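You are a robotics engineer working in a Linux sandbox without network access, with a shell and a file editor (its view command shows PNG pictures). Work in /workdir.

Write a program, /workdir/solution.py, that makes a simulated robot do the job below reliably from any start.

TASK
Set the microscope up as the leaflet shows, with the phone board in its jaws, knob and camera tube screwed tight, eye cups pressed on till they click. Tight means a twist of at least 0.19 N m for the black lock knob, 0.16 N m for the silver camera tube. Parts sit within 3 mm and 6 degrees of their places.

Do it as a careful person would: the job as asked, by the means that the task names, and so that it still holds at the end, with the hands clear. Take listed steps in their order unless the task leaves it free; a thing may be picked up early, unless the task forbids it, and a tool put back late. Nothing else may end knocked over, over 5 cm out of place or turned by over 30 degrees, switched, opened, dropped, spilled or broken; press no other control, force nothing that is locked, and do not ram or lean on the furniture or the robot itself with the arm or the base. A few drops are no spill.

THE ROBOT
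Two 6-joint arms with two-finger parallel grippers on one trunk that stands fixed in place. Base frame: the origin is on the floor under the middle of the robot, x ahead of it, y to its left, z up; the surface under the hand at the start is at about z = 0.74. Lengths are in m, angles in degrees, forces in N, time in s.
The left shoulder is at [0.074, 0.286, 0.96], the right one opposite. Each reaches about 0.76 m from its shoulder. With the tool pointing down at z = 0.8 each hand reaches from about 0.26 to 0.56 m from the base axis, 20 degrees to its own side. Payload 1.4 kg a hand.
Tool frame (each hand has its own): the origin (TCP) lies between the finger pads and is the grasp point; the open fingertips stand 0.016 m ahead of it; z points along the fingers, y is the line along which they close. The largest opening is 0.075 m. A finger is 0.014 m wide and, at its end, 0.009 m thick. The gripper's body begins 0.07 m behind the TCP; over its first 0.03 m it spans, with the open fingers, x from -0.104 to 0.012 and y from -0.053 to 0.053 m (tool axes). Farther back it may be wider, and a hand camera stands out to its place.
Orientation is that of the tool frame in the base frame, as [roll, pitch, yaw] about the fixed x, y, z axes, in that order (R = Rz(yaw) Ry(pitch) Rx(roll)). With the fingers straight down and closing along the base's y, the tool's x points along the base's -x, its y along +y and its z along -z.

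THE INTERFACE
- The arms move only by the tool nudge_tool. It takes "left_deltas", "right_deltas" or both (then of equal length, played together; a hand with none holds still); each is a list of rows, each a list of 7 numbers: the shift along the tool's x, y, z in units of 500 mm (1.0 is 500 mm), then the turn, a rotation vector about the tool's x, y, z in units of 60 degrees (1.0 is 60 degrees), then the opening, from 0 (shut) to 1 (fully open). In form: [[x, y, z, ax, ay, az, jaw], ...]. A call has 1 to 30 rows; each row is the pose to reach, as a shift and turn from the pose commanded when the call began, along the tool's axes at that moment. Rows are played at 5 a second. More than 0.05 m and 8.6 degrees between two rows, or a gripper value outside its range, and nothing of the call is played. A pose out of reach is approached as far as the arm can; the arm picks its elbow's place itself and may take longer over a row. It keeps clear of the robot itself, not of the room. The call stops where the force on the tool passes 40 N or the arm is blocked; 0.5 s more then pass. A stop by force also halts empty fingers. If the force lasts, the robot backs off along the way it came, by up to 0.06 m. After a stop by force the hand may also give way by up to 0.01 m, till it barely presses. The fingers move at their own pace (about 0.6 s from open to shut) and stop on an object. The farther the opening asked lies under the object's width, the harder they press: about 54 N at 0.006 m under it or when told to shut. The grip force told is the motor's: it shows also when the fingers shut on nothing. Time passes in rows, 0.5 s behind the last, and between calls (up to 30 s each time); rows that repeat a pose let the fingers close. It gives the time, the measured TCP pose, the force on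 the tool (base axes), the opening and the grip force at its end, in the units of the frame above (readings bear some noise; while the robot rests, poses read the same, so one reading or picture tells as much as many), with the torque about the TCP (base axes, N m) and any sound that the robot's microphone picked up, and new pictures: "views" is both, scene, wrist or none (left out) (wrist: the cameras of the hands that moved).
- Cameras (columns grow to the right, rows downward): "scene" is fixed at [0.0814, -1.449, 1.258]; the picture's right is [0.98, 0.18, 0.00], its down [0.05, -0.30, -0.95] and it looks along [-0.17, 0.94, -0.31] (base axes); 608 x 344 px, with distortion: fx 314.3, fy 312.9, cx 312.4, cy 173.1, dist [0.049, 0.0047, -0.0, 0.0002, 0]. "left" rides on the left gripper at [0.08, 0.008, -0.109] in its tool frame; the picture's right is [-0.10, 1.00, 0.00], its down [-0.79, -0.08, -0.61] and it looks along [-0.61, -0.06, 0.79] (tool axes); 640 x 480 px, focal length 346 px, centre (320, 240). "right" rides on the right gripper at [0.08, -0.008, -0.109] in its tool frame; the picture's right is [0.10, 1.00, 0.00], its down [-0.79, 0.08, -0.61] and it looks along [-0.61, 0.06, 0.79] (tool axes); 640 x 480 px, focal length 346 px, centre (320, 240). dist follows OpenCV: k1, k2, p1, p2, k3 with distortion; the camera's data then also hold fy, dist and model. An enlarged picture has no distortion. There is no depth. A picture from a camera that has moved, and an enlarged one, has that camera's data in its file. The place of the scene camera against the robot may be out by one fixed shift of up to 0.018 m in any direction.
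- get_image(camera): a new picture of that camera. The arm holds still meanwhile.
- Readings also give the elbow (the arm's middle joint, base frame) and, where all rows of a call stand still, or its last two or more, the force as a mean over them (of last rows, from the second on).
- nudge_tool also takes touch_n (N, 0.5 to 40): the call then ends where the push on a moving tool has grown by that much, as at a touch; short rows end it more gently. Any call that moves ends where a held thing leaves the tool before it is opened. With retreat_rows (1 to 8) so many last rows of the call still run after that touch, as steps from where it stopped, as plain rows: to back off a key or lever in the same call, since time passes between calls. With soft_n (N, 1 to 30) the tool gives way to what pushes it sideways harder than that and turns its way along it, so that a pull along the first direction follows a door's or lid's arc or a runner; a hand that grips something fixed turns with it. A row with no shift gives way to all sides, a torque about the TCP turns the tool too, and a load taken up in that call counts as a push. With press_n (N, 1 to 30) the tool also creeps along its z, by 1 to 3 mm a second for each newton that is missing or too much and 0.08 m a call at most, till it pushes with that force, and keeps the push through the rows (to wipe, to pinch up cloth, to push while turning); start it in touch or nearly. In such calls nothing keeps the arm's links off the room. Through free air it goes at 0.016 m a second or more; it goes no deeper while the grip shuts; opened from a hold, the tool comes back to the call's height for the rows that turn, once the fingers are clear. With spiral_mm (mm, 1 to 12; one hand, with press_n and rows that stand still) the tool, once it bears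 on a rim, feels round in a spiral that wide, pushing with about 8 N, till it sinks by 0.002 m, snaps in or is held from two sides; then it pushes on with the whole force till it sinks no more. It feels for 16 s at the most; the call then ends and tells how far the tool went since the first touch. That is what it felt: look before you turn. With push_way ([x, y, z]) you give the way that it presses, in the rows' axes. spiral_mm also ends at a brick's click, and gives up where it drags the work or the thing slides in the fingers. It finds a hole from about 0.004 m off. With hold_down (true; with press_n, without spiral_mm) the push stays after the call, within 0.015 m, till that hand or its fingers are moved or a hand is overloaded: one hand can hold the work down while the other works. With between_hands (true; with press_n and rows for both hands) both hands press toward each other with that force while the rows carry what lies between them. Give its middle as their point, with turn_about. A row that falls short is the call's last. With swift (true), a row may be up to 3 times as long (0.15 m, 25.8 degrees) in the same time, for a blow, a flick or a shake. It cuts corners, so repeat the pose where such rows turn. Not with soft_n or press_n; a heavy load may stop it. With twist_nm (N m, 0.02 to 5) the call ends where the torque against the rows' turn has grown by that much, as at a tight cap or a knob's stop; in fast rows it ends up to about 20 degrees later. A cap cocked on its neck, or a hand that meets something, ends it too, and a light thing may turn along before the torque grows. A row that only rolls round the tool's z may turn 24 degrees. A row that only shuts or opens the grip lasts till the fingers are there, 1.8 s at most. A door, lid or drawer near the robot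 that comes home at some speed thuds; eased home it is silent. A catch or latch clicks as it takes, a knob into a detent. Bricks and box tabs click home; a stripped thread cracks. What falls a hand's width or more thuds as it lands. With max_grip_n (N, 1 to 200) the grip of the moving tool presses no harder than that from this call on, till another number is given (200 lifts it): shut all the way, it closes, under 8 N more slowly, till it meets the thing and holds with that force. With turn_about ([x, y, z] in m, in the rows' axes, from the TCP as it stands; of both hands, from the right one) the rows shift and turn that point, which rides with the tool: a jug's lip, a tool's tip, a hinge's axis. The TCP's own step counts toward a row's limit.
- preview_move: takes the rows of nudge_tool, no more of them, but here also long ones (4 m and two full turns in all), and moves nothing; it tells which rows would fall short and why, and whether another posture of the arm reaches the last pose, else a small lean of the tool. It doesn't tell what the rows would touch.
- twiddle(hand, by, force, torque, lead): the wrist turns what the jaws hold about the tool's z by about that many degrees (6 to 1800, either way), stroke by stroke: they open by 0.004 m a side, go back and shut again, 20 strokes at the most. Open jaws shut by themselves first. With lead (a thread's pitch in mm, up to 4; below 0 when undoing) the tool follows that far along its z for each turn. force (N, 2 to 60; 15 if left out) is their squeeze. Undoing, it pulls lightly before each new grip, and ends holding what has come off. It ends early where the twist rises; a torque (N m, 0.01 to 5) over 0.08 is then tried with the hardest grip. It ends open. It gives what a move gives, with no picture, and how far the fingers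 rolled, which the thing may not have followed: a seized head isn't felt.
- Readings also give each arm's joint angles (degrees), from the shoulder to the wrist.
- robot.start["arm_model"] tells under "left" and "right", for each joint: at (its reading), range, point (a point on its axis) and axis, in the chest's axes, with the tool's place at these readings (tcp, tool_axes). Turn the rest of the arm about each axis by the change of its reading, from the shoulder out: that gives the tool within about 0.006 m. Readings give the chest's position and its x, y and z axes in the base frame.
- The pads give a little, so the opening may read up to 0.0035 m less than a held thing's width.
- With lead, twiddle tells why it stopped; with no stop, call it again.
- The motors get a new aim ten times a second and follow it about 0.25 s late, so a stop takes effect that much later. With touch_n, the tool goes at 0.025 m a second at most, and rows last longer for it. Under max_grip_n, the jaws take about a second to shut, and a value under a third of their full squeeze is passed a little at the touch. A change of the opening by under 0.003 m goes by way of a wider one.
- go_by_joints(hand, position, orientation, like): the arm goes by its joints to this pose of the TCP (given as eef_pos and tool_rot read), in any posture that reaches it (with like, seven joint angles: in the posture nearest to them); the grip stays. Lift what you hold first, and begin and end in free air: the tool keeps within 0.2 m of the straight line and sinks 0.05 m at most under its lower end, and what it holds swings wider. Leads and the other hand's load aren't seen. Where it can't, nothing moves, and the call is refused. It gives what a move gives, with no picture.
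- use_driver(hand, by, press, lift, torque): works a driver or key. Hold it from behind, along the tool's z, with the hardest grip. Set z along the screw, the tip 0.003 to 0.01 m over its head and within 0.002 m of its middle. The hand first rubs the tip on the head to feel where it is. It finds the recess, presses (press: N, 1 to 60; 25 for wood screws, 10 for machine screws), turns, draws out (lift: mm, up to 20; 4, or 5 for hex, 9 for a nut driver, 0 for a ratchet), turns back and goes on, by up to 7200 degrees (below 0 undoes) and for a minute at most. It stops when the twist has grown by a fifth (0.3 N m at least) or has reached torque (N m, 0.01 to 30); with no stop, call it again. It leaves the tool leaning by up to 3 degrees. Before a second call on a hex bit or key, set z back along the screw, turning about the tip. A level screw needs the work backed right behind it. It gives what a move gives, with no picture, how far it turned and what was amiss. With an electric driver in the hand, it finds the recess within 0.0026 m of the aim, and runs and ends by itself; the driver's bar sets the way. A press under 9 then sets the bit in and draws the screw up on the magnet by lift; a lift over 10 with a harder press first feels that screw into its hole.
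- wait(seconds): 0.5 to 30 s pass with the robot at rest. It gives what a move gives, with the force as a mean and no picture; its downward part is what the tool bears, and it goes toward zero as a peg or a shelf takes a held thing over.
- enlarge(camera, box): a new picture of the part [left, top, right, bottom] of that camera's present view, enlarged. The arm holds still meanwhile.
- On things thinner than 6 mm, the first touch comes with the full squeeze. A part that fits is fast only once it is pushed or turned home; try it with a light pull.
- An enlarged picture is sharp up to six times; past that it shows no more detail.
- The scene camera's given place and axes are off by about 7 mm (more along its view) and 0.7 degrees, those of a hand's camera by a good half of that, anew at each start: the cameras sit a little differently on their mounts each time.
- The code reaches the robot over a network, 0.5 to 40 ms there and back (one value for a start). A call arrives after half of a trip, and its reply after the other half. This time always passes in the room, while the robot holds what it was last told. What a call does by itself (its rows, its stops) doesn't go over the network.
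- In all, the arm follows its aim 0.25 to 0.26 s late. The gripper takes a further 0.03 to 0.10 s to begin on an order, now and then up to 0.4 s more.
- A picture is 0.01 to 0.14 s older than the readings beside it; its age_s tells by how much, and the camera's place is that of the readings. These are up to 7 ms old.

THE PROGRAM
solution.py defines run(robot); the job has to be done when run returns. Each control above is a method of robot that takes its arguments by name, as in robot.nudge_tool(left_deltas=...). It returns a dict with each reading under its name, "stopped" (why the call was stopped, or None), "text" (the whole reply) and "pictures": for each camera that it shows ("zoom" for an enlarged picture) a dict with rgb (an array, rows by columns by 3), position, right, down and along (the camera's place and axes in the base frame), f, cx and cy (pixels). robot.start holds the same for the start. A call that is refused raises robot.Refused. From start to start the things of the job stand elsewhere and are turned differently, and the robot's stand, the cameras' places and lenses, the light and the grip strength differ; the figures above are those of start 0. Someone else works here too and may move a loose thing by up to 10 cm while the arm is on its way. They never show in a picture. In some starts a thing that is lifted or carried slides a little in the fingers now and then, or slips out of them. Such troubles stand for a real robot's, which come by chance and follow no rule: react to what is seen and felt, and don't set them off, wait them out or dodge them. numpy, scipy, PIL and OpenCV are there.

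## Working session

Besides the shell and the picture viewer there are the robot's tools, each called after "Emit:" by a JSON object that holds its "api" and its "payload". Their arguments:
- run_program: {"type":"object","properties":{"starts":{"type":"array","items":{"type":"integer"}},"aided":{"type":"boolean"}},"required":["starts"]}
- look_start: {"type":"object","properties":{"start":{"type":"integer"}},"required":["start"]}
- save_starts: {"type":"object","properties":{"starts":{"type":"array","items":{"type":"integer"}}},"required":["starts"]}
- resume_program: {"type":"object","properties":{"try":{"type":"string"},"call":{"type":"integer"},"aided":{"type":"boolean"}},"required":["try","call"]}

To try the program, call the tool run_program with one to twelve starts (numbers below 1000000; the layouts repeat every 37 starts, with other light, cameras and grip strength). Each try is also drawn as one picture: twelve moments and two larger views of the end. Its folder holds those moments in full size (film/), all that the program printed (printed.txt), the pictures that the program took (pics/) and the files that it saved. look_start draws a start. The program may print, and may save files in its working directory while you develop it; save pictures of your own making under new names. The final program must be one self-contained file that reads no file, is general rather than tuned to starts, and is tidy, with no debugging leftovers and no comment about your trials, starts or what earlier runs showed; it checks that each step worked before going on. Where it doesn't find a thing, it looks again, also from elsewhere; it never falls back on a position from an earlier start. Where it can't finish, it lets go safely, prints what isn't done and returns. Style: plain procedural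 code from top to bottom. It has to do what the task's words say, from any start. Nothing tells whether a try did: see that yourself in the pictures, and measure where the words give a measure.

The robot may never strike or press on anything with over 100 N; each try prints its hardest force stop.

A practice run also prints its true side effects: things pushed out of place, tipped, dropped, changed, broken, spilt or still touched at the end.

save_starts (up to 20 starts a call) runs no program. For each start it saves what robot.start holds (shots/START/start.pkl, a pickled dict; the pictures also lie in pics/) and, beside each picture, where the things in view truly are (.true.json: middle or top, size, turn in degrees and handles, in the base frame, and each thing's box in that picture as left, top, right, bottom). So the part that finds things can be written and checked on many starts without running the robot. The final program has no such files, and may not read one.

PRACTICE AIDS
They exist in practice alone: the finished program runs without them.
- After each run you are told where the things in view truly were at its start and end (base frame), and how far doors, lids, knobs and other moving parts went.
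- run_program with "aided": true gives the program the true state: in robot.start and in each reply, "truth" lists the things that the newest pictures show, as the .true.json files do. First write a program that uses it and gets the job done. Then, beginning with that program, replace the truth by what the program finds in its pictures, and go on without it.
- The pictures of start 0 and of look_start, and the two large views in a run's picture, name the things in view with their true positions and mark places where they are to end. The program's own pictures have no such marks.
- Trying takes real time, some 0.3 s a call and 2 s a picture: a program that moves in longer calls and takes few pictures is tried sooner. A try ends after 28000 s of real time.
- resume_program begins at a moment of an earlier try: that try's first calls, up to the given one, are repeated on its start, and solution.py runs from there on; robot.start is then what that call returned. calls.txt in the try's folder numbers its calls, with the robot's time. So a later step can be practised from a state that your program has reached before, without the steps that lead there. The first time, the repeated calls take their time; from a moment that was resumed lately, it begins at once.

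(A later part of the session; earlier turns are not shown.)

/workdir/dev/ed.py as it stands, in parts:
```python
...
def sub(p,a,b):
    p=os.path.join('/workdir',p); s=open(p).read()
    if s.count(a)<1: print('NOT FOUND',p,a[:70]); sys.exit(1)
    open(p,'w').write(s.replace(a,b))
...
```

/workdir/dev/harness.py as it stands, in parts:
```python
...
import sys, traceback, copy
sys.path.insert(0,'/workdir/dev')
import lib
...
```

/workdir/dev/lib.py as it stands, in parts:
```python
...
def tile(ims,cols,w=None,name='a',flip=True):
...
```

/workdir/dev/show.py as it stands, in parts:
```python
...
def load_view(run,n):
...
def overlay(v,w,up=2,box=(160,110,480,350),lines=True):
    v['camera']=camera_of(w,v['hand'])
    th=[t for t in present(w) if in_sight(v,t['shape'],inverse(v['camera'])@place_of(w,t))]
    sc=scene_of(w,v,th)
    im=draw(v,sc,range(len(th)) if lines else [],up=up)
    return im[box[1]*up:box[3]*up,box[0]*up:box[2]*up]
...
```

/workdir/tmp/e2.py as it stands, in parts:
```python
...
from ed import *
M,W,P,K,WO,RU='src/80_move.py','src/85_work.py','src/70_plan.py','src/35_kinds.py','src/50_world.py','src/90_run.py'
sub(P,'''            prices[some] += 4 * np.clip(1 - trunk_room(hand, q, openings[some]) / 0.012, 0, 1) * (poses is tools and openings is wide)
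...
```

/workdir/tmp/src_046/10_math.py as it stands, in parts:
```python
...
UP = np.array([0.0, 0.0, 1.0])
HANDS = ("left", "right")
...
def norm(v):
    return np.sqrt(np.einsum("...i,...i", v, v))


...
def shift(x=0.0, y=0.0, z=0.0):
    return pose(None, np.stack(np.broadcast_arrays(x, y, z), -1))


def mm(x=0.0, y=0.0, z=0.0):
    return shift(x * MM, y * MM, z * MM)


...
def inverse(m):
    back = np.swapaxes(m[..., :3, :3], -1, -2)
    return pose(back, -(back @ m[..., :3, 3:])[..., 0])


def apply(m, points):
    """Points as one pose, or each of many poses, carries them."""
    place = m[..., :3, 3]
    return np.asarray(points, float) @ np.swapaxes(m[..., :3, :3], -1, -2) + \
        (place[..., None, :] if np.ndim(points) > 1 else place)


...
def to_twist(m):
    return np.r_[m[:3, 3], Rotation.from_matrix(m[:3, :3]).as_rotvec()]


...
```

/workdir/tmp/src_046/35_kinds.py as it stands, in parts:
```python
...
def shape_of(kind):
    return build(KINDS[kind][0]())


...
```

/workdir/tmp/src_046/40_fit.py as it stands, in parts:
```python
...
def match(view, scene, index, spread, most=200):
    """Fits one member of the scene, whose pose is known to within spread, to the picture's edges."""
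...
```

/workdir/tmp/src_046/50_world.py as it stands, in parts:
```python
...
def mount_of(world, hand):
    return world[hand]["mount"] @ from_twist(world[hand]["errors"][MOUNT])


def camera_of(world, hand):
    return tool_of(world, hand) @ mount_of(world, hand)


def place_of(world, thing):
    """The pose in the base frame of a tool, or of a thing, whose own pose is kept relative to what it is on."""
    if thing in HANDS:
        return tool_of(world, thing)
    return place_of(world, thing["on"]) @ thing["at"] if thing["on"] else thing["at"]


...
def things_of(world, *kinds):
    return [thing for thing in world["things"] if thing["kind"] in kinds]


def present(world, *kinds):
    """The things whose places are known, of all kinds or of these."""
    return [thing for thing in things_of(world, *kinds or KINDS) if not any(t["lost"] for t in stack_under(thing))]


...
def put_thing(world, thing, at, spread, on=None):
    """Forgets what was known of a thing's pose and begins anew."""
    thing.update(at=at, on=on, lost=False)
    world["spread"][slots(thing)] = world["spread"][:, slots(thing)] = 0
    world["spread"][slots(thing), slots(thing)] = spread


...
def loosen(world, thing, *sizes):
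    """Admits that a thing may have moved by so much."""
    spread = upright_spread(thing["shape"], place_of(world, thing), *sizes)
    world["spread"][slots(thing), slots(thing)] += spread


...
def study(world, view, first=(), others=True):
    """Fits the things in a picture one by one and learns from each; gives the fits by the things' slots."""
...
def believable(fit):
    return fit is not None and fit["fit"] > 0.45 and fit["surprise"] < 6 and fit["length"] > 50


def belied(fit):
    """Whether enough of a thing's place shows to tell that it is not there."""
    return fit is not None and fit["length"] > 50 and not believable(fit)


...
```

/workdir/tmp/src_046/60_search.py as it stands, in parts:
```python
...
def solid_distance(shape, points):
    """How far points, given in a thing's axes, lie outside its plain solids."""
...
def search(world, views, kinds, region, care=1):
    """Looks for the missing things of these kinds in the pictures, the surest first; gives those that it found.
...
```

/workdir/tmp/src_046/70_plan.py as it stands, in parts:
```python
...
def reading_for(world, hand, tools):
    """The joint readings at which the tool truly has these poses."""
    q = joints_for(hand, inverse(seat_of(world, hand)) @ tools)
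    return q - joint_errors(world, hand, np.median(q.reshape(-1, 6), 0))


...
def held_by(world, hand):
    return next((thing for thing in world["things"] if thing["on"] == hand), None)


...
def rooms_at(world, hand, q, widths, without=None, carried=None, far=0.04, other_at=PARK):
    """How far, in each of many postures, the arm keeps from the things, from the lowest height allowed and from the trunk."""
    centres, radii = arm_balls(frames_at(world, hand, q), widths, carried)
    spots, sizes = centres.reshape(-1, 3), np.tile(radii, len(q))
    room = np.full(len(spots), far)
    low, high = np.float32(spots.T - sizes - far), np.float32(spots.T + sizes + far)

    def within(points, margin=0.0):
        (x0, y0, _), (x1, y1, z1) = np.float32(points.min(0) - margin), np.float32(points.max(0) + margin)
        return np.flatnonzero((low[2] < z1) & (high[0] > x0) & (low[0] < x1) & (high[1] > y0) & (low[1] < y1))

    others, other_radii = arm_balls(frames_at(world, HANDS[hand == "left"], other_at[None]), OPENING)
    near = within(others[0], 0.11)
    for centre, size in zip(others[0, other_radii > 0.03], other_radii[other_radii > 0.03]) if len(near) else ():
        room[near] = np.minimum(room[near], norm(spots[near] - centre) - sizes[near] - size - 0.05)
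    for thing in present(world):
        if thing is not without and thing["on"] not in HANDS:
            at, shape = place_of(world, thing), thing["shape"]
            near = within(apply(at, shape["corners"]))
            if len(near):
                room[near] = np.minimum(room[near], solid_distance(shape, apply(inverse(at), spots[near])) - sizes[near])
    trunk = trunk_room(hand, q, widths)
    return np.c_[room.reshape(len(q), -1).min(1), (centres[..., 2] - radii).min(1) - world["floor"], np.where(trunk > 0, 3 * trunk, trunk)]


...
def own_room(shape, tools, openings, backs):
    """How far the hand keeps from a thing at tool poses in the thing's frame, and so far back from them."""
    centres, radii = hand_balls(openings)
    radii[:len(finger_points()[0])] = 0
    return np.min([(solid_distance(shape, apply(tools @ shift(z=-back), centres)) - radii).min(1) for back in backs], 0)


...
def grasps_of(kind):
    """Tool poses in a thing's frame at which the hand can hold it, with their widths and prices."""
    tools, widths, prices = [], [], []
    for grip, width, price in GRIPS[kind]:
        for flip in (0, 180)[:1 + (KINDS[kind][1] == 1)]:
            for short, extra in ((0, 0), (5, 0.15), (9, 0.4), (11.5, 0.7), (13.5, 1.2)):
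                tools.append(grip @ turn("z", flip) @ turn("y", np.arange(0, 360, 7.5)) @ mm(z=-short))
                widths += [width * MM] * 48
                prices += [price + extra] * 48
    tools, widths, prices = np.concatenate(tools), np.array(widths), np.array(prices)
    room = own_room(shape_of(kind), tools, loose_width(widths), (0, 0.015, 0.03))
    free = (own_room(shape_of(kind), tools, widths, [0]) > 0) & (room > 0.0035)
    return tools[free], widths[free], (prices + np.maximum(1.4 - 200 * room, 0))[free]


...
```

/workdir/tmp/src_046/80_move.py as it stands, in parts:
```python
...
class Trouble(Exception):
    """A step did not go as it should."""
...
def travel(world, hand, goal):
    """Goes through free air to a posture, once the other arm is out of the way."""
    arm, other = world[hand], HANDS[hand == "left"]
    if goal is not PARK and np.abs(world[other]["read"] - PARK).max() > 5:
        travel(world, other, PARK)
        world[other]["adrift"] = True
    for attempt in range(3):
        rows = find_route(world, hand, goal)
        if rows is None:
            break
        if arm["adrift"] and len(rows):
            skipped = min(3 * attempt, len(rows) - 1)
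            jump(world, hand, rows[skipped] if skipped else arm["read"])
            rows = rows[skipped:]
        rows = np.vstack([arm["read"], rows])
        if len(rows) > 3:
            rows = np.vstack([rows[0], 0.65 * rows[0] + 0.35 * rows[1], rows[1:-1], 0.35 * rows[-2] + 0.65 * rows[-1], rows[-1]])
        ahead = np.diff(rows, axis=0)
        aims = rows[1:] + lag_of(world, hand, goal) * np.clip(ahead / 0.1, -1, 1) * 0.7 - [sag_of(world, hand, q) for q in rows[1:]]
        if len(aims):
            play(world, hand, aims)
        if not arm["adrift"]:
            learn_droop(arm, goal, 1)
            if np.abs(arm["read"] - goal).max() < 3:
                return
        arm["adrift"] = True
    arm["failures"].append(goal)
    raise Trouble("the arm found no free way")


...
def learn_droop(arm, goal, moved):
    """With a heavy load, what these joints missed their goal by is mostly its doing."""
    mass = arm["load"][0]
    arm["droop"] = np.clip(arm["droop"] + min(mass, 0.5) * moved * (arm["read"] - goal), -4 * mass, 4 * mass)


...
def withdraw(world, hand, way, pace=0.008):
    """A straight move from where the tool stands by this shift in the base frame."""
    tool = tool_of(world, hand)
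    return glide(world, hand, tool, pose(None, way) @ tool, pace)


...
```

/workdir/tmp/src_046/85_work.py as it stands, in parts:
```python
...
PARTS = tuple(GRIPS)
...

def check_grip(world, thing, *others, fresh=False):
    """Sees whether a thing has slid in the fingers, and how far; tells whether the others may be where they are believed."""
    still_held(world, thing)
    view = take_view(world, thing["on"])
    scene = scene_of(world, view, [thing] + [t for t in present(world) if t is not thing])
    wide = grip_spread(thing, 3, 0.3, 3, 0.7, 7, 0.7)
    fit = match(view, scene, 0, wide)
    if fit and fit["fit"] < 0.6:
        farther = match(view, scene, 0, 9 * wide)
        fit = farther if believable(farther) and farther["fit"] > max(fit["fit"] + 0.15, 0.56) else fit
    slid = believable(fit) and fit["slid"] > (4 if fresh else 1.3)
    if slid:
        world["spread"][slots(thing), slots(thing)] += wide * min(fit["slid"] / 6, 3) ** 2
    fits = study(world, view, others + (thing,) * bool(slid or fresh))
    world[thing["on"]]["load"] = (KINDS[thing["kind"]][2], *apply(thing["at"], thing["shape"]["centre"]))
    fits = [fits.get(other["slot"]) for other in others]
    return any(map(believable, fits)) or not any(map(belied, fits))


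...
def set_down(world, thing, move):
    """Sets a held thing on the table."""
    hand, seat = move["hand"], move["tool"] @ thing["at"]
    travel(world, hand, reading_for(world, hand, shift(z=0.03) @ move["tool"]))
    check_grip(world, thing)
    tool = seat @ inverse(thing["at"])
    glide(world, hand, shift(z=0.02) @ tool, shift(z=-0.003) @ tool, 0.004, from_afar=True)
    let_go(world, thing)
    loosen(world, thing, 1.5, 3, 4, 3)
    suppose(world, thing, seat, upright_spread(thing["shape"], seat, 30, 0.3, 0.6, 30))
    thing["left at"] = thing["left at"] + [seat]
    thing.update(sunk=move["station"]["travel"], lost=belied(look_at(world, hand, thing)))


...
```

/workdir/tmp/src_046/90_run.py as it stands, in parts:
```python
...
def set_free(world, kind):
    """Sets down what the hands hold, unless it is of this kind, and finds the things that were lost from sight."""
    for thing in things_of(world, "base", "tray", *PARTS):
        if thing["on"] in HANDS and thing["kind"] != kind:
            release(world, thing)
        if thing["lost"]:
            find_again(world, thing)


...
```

```bash
cd /workdir && cat dev/ed.py && cat > tmp/e1.py <<'E'
import sys; sys.path.insert(0,'/workdir/dev')
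from ed import *
sub('src/70_plan.py','''    """How far, in each of many postures, the arm keeps from the things, from the lowest height allowed and from the trunk."""
''','''    """How far, in each of many postures, the arm keeps from the things, from the lowest height allowed and from the trunk.

    The loose column falls at a touch, so all but the fingers give it a wider berth."""
''')
sub('src/70_plan.py','''            at, shape = place_of(world, thing), thing["shape"]
            near = within(apply(at, shape["corners"]))
            if len(near):
                room[near] = np.minimum(room[near], solid_distance(shape, apply(inverse(at), spots[near])) - sizes[near])
''','''            at, shape, berth = place_of(world, thing), thing["shape"], 0.02 * (thing["kind"] == "column" and not thing["on"])
            near = within(apply(at, shape["corners"]), berth)
            if len(near):
                gaps = solid_distance(shape, apply(inverse(at), spots[near])) - sizes[near]
                room[near] = np.minimum(room[near], gaps - berth * (sizes[near] > 0.005))
''')
sub('src/70_plan.py','''    free = (own_room(shape_of(kind), tools, widths, [0]) > 0) & (room > 0.0035)
''','''    free = (own_room(shape_of(kind), tools, widths, [0]) > 0) & (room > 0.0035)
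    prices += 4.0 * (kind == "cup") * (tools[:, 2, 2] > -0.6)
''')
sub('src/70_plan.py','''    """Tool poses in a thing's frame at which the hand can hold it, with their widths and prices."""''',
'''    """Tool poses in a thing's frame at which the hand can hold it, with their widths and prices; a cup is best pressed from above."""''')
sub('src/80_move.py','''    """Goes through free air to a posture, once the other arm is out of the way."""''',
'''    """Goes through free air to a posture, once the other arm is out of the way; it does not push on if its load meets something."""''')
sub('src/80_move.py','''        if not arm["adrift"]:
            learn_droop(arm, goal, 1)
            if np.abs(arm["read"] - goal).max() < 3:
                return
        arm["adrift"] = True
''','''        missed = np.abs(arm["read"] - goal).max()
        if not arm["adrift"] and missed > 5 and 0 < arm["load"][0] < 0.5:
            withdraw(world, hand, 0.06 * UP)
            raise Trouble("the load met something")
        if not arm["adrift"]:
            learn_droop(arm, goal, 1)
            if missed < 3:
                return
        arm["adrift"] = True
''')
sub('src/85_work.py','''def check_grip(world, thing, *others, fresh=False):''','''def slid_lengthwise(view, scene, spread, fit):
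    """The fit of a long thing, the first in the scene, that accounts for clearly more edges if it has slid down; or None."""
    shape, at = scene[0]
    fits = [match(view, [(shape, at @ mm(z=-drop))] + scene[1:], 0, 4 * spread) for drop in (20, 40, 60)]
    least = 1.15 * (fit["fit"] - 0.4) * fit["length"] + 20 if fit else 0
    fits = [each for each in fits if believable(each) and each["fit"] > 0.62 and (each["fit"] - 0.4) * each["length"] > least]
    return max(fits, key=lambda each: (each["fit"] - 0.4) * each["length"], default=None)


def check_grip(world, thing, *others, fresh=False):''')
sub('src/85_work.py','''    slid = believable(fit) and fit["slid"] > (4 if fresh else 1.3)
''','''    if thing["kind"] == "column" and (lower := slid_lengthwise(view, scene, wide, fit)):
        put_thing(world, thing, mount_of(world, thing["on"]) @ lower["at"], wide, thing["on"])
        fit, fresh = None, True
    slid = believable(fit) and fit["slid"] > (4 if fresh else 1.3)
''')
sub('src/85_work.py','''    """Sets a held thing on the table."""
    hand, seat = move["hand"], move["tool"] @ thing["at"]
    travel(world, hand, reading_for(world, hand, shift(z=0.03) @ move["tool"]))
    check_grip(world, thing)
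''','''    """Sets a held thing on the table, or on the tray."""
    hand, seat = move["hand"], move["tool"] @ thing["at"]
    travel(world, hand, reading_for(world, hand, shift(z=0.03) @ move["tool"]))
    trays = [tray for tray in present(world, "tray") if solid_distance(tray["shape"], (inverse(tray["at"]) @ seat)[:3, 3]) < 0.02]
    for tray in trays:
        loosen(world, tray, 1, 0.01, 0.01, 0.5)
    if not check_grip(world, thing, *trays):
        trays[0]["lost"] = True
        raise Trouble("the tray is not where it was")
''')
sub('src/90_run.py','''    """Sets down what the hands hold, unless it is of this kind, and finds the things that were lost from sight."""
    for thing in things_of(world, "base", "tray", *PARTS):
        if thing["on"] in HANDS and thing["kind"] != kind:
''','''    """Checks what the hands hold and sets it down unless it is of this kind; finds the things that were lost from sight."""
    for thing in things_of(world, "base", "tray", *PARTS):
        if thing["on"] in HANDS:
            check_grip(world, thing)
        if thing["on"] in HANDS and thing["kind"] != kind:
''')
E
python tmp/e1.py; cat dev/harness.py | head -150
```

```text
import os,sys
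def sub(p,a,b):
    p=os.path.join('/workdir',p); s=open(p).read()
    if s.count(a)<1: print('NOT FOUND',p,a[:70]); sys.exit(1)
    open(p,'w').write(s.replace(a,b))
def cut(p,a,b,new):
    p=os.path.join('/workdir',p); s=open(p).read(); i=s.index(a); j=s.index(b,i+1) if b else len(s)
    open(p,'w').write(s[:i]+new+s[j:])
"""dev harness: execs src, logs to log.txt, saves states. CONFIG comes from solution.py"""
import sys, traceback, copy
sys.path.insert(0,'/workdir/dev')
import lib
from lib import *
G=lib.__dict__
class Capped(BaseException): pass
CAP=[1e9]
class Wrap:
    def __init__(s,r,n=0): s.r=r; s.n=n; s.start=r.start; s.Refused=r.Refused; s.last=None; s.truth={}; s.rec=[]
    def __getattr__(s,k):
        f=getattr(s.r,k)
        def g(**kw):
            s.n+=1
            if time.time()-T0>CAP[0]: raise Capped()
            try: r=f(**kw)
            except s.r.Refused as e: say('REFUSED',k,str(e)[:200]); raise
            s.last=r
            for t in r.get('truth') or []: s.truth[t['name'],len([1 for u in r['truth'][:r['truth'].index(t)] if u['name']==t['name']])]=t
            if r.get('stopped'): say('STOPPED',r['stopped'][:90])
            far=[l for l in r['text'].split('\n') if 'out of reach' in l]
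            if far: say('SHORT',far[0][40:200])
            snd=[l for l in r['text'].split('\n') if 'sound' in l.lower() or 'heard' in l.lower()]
            if snd: say('SOUND',snd)
            return r
        return g
R=None; T0=time.time()
def say(*a):
    with open('log.txt','a') as f: print(f"[{R.n if R else 0} {time.time()-T0:.0f}s]",*a,file=f)
def f1(v,k=1): return ' '.join(f'{x*k:.1f}' for x in np.ravel(v))
def f2(v,k=1): return ' '.join(f'{x*k:.2f}' for x in np.ravel(v))
def tw(t): return f1(t[:3],1e3)+' | '+f1(np.degrees(t[3:]))
def strip(w):
    w=dict(w); w['robot']=None; return w
def dump(w,name): pickle.dump((R.n if R else 0,strip(w)),open(name+'.pkl','wb'))
def load(path,robot=None):
    if os.path.basename(path)[0]=='v':
        import show
        v,w=show.load_view(path.split('/')[-2],os.path.basename(path)[1:-4]); n=v['n']
        study(w,v,[t for t in w['things'] if t['on'] and not t['fitted']])
    else: n,w=pickle.load(open(path,'rb'))
    w['robot']=robot or type('R',(),{'Refused':KeyError}); w.setdefault('clicked',False); w.setdefault('leads',[]); w.setdefault('clock',0.); [(t.setdefault('score',1),t.setdefault('shoves',0),t.setdefault('left at',[]),t.setdefault('misses',0),t.setdefault('confirmed',False)) for t in w['things']]; w.setdefault('dice',np.random.default_rng(0))
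    for t in w['things']: t['shape']=shape_of(t['kind'])
    if 'edge' not in w:
        w['edge']=(min(apply(place_of(w,t),t['shape']['points'])[:,0].min() for t in present(w))-.008,0); w['right end']=min(middle_of(w,t)[1] for t in present(w))-.01
    for h in HANDS:
        w[h]['adrift']=w[h]['adrift'] or np.abs(w[h]['read']-PARK).max()<5
        if np.ndim(w[h]['load'])==0: w[h].update(load=(w[h]['load'],0,0,0),droop=np.zeros(6))
    return n,w
def wrap(name,after=None,before=None):
    f=G[name]
    def g(*a,**k):
        if before: before(*a,**k)
        r=f(*a,**k)
        if after: after(r,*a,**k)
        return r
    G[name]=g
def truth_err(w,t):
    T=[u for u in (R.last.get('truth') or []) if NAME.get(u['name'])==t['kind']]
    if not T: return ''
    d=min((middle_of(w,t)-u['centre'] for u in T),key=norm)
    return ' err '+f1(d,1e3)
def hooks():
    def b_study(w,v,first=(),others=True):
        if others and 'n' not in v:
            v['n']=R.n; ww=strip(w); ww['things']=None
            pickle.dump((dict(v,tones=None),copy.deepcopy([dict(t,shape=None,on=(t['on']['slot'] if isinstance(t['on'],dict) else t['on'])) for t in w['things']]),ww),open(f'v{R.n}.pkl','wb'))
    def a_study(fits,w,v,first=(),others=True):
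        if not others and not len(first)==1 or 'n' not in v: return
        by={t['slot']:t for t in w['things']}
        say(' look',' ; '.join((by[s]['kind']+(' None' if f is None else f" {f['fit']:.2f}/{f['surprise']:.1f}"+(f" [{tw(f['moved'])}]{truth_err(w,by[s])}" if by[s] in first and (not by[s]['fitted'] and by[s]['kind']!='base') else truth_err(w,by[s]) if by[s]['kind']=='base' else ''))) for s,f in fits.items() if by[s] in first))
    wrap('study',a_study,b_study)
    def a_play(r,w,h,aims,**o):
        R.rec.append((R.n,h,np.array(aims),w[h]['read'],w[h]['load'],r[h+'_force'],r[h+'_wrist_torque'],w[h]['width']))
        if np.abs(w[h]['read']-aims[-1]).max()>6 and not r['stopped']: say('FAR',f1(aims[-1]-w[h]['read']),r['stopped'])
    wrap('play',a_play)
    wrap('match',lambda r,v,sc,i,*a:i==0 and 'n' not in v and len(sc)>20 and 'paints' not in v and say(' grip',r and (f2(r['fit']),'slid',f1(r['slid']))))
    wrap('height_over',lambda r,*a:say(' h',f1(r,1e3)))
    wrap('line_up',lambda r,w,h,*a:say(' line_up miss',f2(r[1],1e3)))
    def a_follow(r,w,h,tools,*a,**k):
        if len(tools)>5 and angle_of(inverse(tools[0])@tools[4])>25 and not r['stopped']: return
        say(' follow',f1(norm(tools[-1][:3,3]-tools[0][:3,3]),1e3),'off(world)',f1(tool_of(w,h)[:3,3]-tools[-1][:3,3],1e3),'ang',f1(angle_of(inverse(tools[-1])@tool_of(w,h))),'F',f1(r[h+'_force']))
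    wrap('follow',a_follow)
    wrap('trim',lambda r,w,h,t,j:say(' trim',f1(tool_of(w,h)[:3,3]-t[:3,3],1e3),'jolt',f1(np.max(j))))
    wrap('work_in',None,lambda *a:say(' work_in'))
    wrap('next_move',lambda r,w,t,g,*a,**k:say('MOVE',t['kind'],r and (r['hand'],round(r['price'],2),'goal' if any(r['station'] is x for x in g) else f1(r['station']['at'][:2,3],1e3)+' rest %d'%angle_between(r['station']['at'][:3,2],UP),'tilt',round(float(angle_between(r['tool'][:3,2],-UP))),f1(reading_for(w,r['hand'],r['tool'])))))
    wrap('set_jaws',lambda r,w,h,*a,**k:sys._getframe(2).f_code.co_name!='screw_home' and say(' jaws',f1(w[h]['width'],1e3),f1(r[h+'_gripper_force'])))
    wrap('settle',lambda r,w,t,*a:say('FOUND',t['kind'],f1(middle_of(w,t),1e3),'tilt',round(float(angle_between(t['at'][:3,2],UP)))))
    wrap('twist_on',lambda r,*a:say(' twist',f2(r)))
    wrap('best_stroke',lambda r,w,*a:say('STROKE',r[0],len(r[1]),'tilt',round(float(angle_between(r[1][0][:3,2],-UP)))))
    wrap('put_aside',None,lambda w,t,*a:say('PUT ASIDE',t['kind'])); wrap('best_shove',lambda r,w,t:say('SHOVE',t['kind'],r and (r[0],f1(r[2],1e3),'atop' if r[3] else '',round(float(angle_between(r[1][:3,2],-UP)))))); wrap('change_seats',lambda r,*a:say('SWAP',r)); wrap('release',None,lambda *a:say('RELEASE'))
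    wrap('guesses_for',lambda r,w,v,k,reg,care:care>1 and say(' guesses',k,care,len(v),' '.join(f'{s:.2f}{"*" if g is None else ""}/{angle_between(f[:3,2],UP):.0f}' for s,g,f in sorted(r,key=lambda g:-g[0])[:5])))
    wrap('find_again',None,lambda w,t:say('FIND AGAIN',t['kind']))
    def b_search(w,views,kinds,*a,**k):
        if kinds is PARTS or len(kinds)==1 and kinds[0] in PARTS: pickle.dump(([{k:v[k] for k in('rgb','camera','f','centre','size','hand','width','q')} for v in views],strip(w)),open(f'search{R.n}.pkl','wb'))
    wrap('search',None,b_search)
    G['print']=lambda *a:say('PRINT',*a)
def main(robot,state=None,first=0,last=99,extra=None,skip=(),cap=4300,prep=None):
    global R
    CAP[0]=cap
    R=Wrap(robot); hooks()
    try:
        if state:
            R.n,w=load(state,R)
            if robot.start['clock']<1:
                R.n=0; hear(w,robot.start); [w[h].update(adrift=True,aim=w[h]['read'],jaw=1.) for h in HANDS]
            if prep: prep(w)
        else:
            w=new_world(R)
            try: G['survey'](w)
            except Trouble as e: say('FAILED survey',e); print('FAILED survey',e); w['floor']=TABLE; [t.update(lost=False,at=shift(2,2,0)) for t in w['things'] if t['lost'] and t['kind'] in PARTS]
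            dump(w,'s0'); say('STATE s0 missing',[t['kind'] for t in w['things'] if t['lost']])
        for i,step in list(enumerate(STEPS))[first:last]:
            if i in skip: continue
            need={'board':'jaw','arm':'sleeve','knob':'arm'}.get(step[0],step[1])
            if need!='base' and not all(t['fitted'] for t in w['things'] if t['kind']==need): continue
            try: G['do_step'](w,*step); dump(w,f's{i+1}'); say(f'STATE s{i+1} after',step[0])
            except Exception as e:
                dump(w,f'f{i}'); say('FAILED',step[0],repr(e) if isinstance(e,Trouble) else traceback.format_exc()); print('FAILED',step[0],repr(e)[:80])
                w['floor']=TABLE
                for t in w['things']:
                    if t['lost'] and t['kind']==step[0]: t.update(lost=False,on=None,at=shift(2,2,0))
                try: G['stand_clear'](w)
                except Exception: say(traceback.format_exc())
                dump(w,f's{i+1}'); say(f'STATE s{i+1} after failed',step[0])
        try: [G['travel'](w,h,PARK) for h in HANDS]
        except Trouble: pass
        if extra: extra(w)
    except Capped: say('CAPPED'); print('CAPPED'); dump(w,'capped')
    except Exception:
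        say(traceback.format_exc()); print(traceback.format_exc()[-120:])
    pickle.dump(R.rec,open('rec.pkl','wb')); pickle.dump(R.truth,open('truth.pkl','wb'))
```

```bash
cd /workdir && cat > tmp/e2.py <<'E'
import sys; sys.path.insert(0,'/workdir/dev')
from ed import *
sub('src/80_move.py','''            withdraw(world, hand, 0.06 * UP)
            raise Trouble("the load met something")
''','''            withdraw(world, hand, 0.05 * UP)
            break
''')
E
python tmp/e2.py; grep -h -B1 -A2 "FAR" runs/046_start2[0-8]/log.txt runs/046_start31/log.txt runs/044_start*/log.txt | grep FAR | wc -l;  for r in runs/046_start2[0-8] runs/046_start31 runs/044_start*; do grep -B3 "no free way" $r/log.txt | cut -c1-140| sed "s#^#${r:5} #"; done | head -50
cat > tmp/traychk.py <<'E'
import sys,glob,re; sys.path.insert(0,'/workdir/dev')
from show import *
for run in sorted(glob.glob('runs/04[46]_start*')):
    log=open(run+'/log.txt').read()
    out=[]
    for m in re.finditer(r'\[(\d+) [^\]]*\] +follow 23.0',log):
        n=int(m[1])-1
        if not os.path.exists(f'{run}/v{n}.pkl'): continue
        v,w=load_view(run[5:],n)
        th=held_by(w,v['hand']); tr=present(w,'tray')
        if not th or not tr: continue
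        d=solid_distance(tr[0]['shape'],(inverse(tr[0]['at'])@shift(z=-.03)@place_of(w,th))[:3,3])
        if d>.02: continue
        loosen(w,tr[0],1,.01,.01,.5)
        f=study(w,v,tr).get(tr[0]['slot'])
        out.append(f"{n}:"+(f"{f['fit']:.2f}/{f['surprise']:.1f}"+('!!' if belied(f) else '') if f else '-'))
    print(run[5:],*out)
E
python tmp/traychk.py
```

```text
20
046_start22 [656 3187s]  grip ('0.72', 'slid', '2.5')
046_start22 [656 3187s]  look eyepiece 0.69/1.8 [0.1 -1.3 -1.0 | -1.8 0.1 0.1]
046_start22 [656 3188s] MOVE eyepiece ('right', np.float64(0.92), 'goal', 'tilt', 54, '45.9 30.5 93.9 72.4 142.8 -36.1')
046_start22 [656 3195s] PRINT Trying again: the arm found no free way.
044_start44 [153 1324s]  follow 45.0 off(world) 0.1 0.8 -0.0 ang 0.3 F 0.3 1.2 -2.1
044_start44 [154 1328s]  look jaw 0.69/1.2 [-1.5 -0.0 0.9 | -0.2 0.5 -0.2] err 0.2 15.7 -0.3
044_start44 [154 1338s] MOVE jaw ('left', np.float64(7.57), '418.6 76.8 rest 89', 'tilt', 22, '20.0 66.5 51.6 74.0 70.2 53.1')
044_start44 [160 1354s] PRINT Trying again: the arm found no free way.
044_start44 [160 1365s] MOVE jaw ('left', np.float64(8.76), '418.6 76.8 rest 89', 'tilt', 22, '19.9 66.7 51.7 74.1 70.1 53.1')
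044_start44 [166 1379s] PRINT Trying again: the arm found no free way.
044_start37
044_start38 144:0.90/1.8 330:0.95/1.3 345:0.90/2.2
044_start41 156:0.88/1.1 229:0.91/1.1 677:0.82/1.5 720:0.91/0.8
044_start42 154:0.91/0.8
044_start43 857:0.86/0.6 892:0.78/1.2
044_start44 175:0.90/2.2 383:0.95/1.2
044_start46 165:0.91/0.8 213:0.95/2.0 270:0.92/1.1
044_start47 133:0.90/1.0 244:0.96/1.9 290:0.92/1.9
044_start48 705:0.83/2.7
044_start53 174:0.95/1.8 755:0.93/1.0
044_start54
044_start56 130:0.93/1.4 247:0.89/1.2
046_start20 285:0.73/1.6
046_start21 158:0.93/1.5 191:0.95/0.8 450:0.96/1.7
046_start22 151:0.94/1.7 217:0.95/1.9 677:0.91/1.7
046_start23 132:0.83/1.4 154:0.84/1.6
046_start24 153:0.91/1.2 576:0.80/2.2 661:0.94/0.6
046_start25 165:0.84/0.8 206:0.82/1.9 261:0.81/0.5 536:0.95/1.4
046_start26
046_start27
046_start28 165:0.86/1.1 216:0.89/1.1 582:0.93/0.7 615:0.96/0.6
046_start29 117:0.90/1.0 129:0.93/1.1 209:0.90/3.7 221:0.96/3.8 382:0.88/1.0 666:0.02/0.4!!
046_start30 154:0.90/1.0 247:0.88/1.5 262:0.94/1.6
046_start31 191:0.92/1.2 551:0.93/1.0 584:0.93/0.8
```

```bash
cd /workdir && cat > tmp/colslide.py <<'E'
import sys,glob,re; sys.path.insert(0,'/workdir/dev')
from show import *
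import lib
cnt=0
for run in sorted(glob.glob('runs/04[46]_start*')):
    try: log=open(run+'/log.txt').read()
    except: continue
    m=re.search(r'\[(\d+) [^\]]*\] +STATE s4',log); m2=re.search(r'\[(\d+) [^\]]*\] +STATE s5',log)
    if not(m and m2): continue
    for n in range(int(m[1]),int(m2[1])+1):
        if not os.path.exists(f'{run}/v{n}.pkl'): continue
        v,w=load_view(run[5:],n)
        col=things_of(w,'column')[0]
        if col['on']!=v['hand']: continue
        v['camera']=camera_of(w,v['hand'])
        lib.__dict__['take_view']=lambda w,h:v
        before=col['at'].copy(); check_grip(w,col); t=to_twist(inverse(before)@col['at']); cnt+=1
        if norm(t[:3])>.004:
            print(run,n,np.round(t[:3]*1e3,1),np.round(np.degrees(t[3:]),1), inverse(col['at'])[2,3])
            tile([(str(n),overlay(v,w,1,(0,0,640,480),True))],1,640)
print(cnt)
E
python tmp/colslide.py; (python dev/sim.py runs/046_start30/s0.pkl > tmp/sim30.txt 2>&1 &) ; python dev/sim.py runs/046_start29/s0.pkl > tmp/sim29.txt 2>&1; tail -n 20 tmp/sim29.txt tmp/sim30.txt | cut -c1-250
```

```text
runs/046_start29 477 [-40.8  -0.2 -52. ] [-0.1 16.   0.7] 0.1484793863794244
51
==> tmp/sim29.txt <==
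29/s0.pkl 188s rows 3666 calls 323: jaw+4 93s [skew 23.3]; board+1; lamp+6 44s [ASIDE eyepiece, ASIDE cup]; tube+1 9s

==> tmp/sim30.txt <==
```

View /workdir/tmp/a.png

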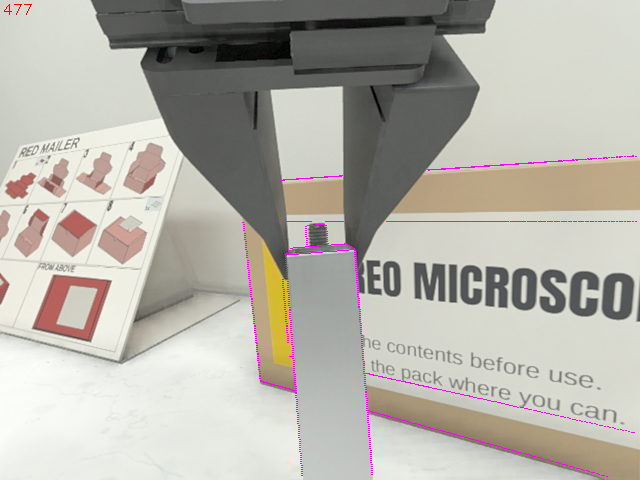

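```bash
cd /workdir && sleep 45; cat tmp/sim30.txt | cut -c1-300; cat dev/build_logged.py; cp -r src tmp/src_047; python dev/build_logged.py "cap=5400" && python -c "import ast;ast.parse(open('solution.py').read())" && wc -l solution.py
```

```text
30/s0.pkl 189s rows 4273 calls 362: plate 20s [SHOVE plate 291.2 -425.3]; jaw+2 41s [skew 27.7]; board+1 9s; lamp+7 76s [ASIDE tube, skew 24.6]; eyepiece+1; cup+2 23s
"""build_logged.py "args" : one self-contained file with the logging hooks"""
import glob,sys,re
src=''.join(open(f).read() for f in sorted(glob.glob('/workdir/src/[0-9]*.py')))
h=open('/workdir/dev/harness.py').read()
h=h[h.index('class Capped'):]
head='import os; os.environ["OMP_NUM_THREADS"]="1"; os.environ["OPENBLAS_NUM_THREADS"]="1"\nimport sys, traceback, copy, pickle, time\n'
open('/workdir/solution.py','w').write(head+src+'\n\nG=globals(); NAME={}; show_print=print\n'+h.replace("; print(","; show_print(").replace(": print(",": show_print(")+f'\ndef run(robot): main(robot,{sys.argv[1]})\n')
3049 solution.py
```

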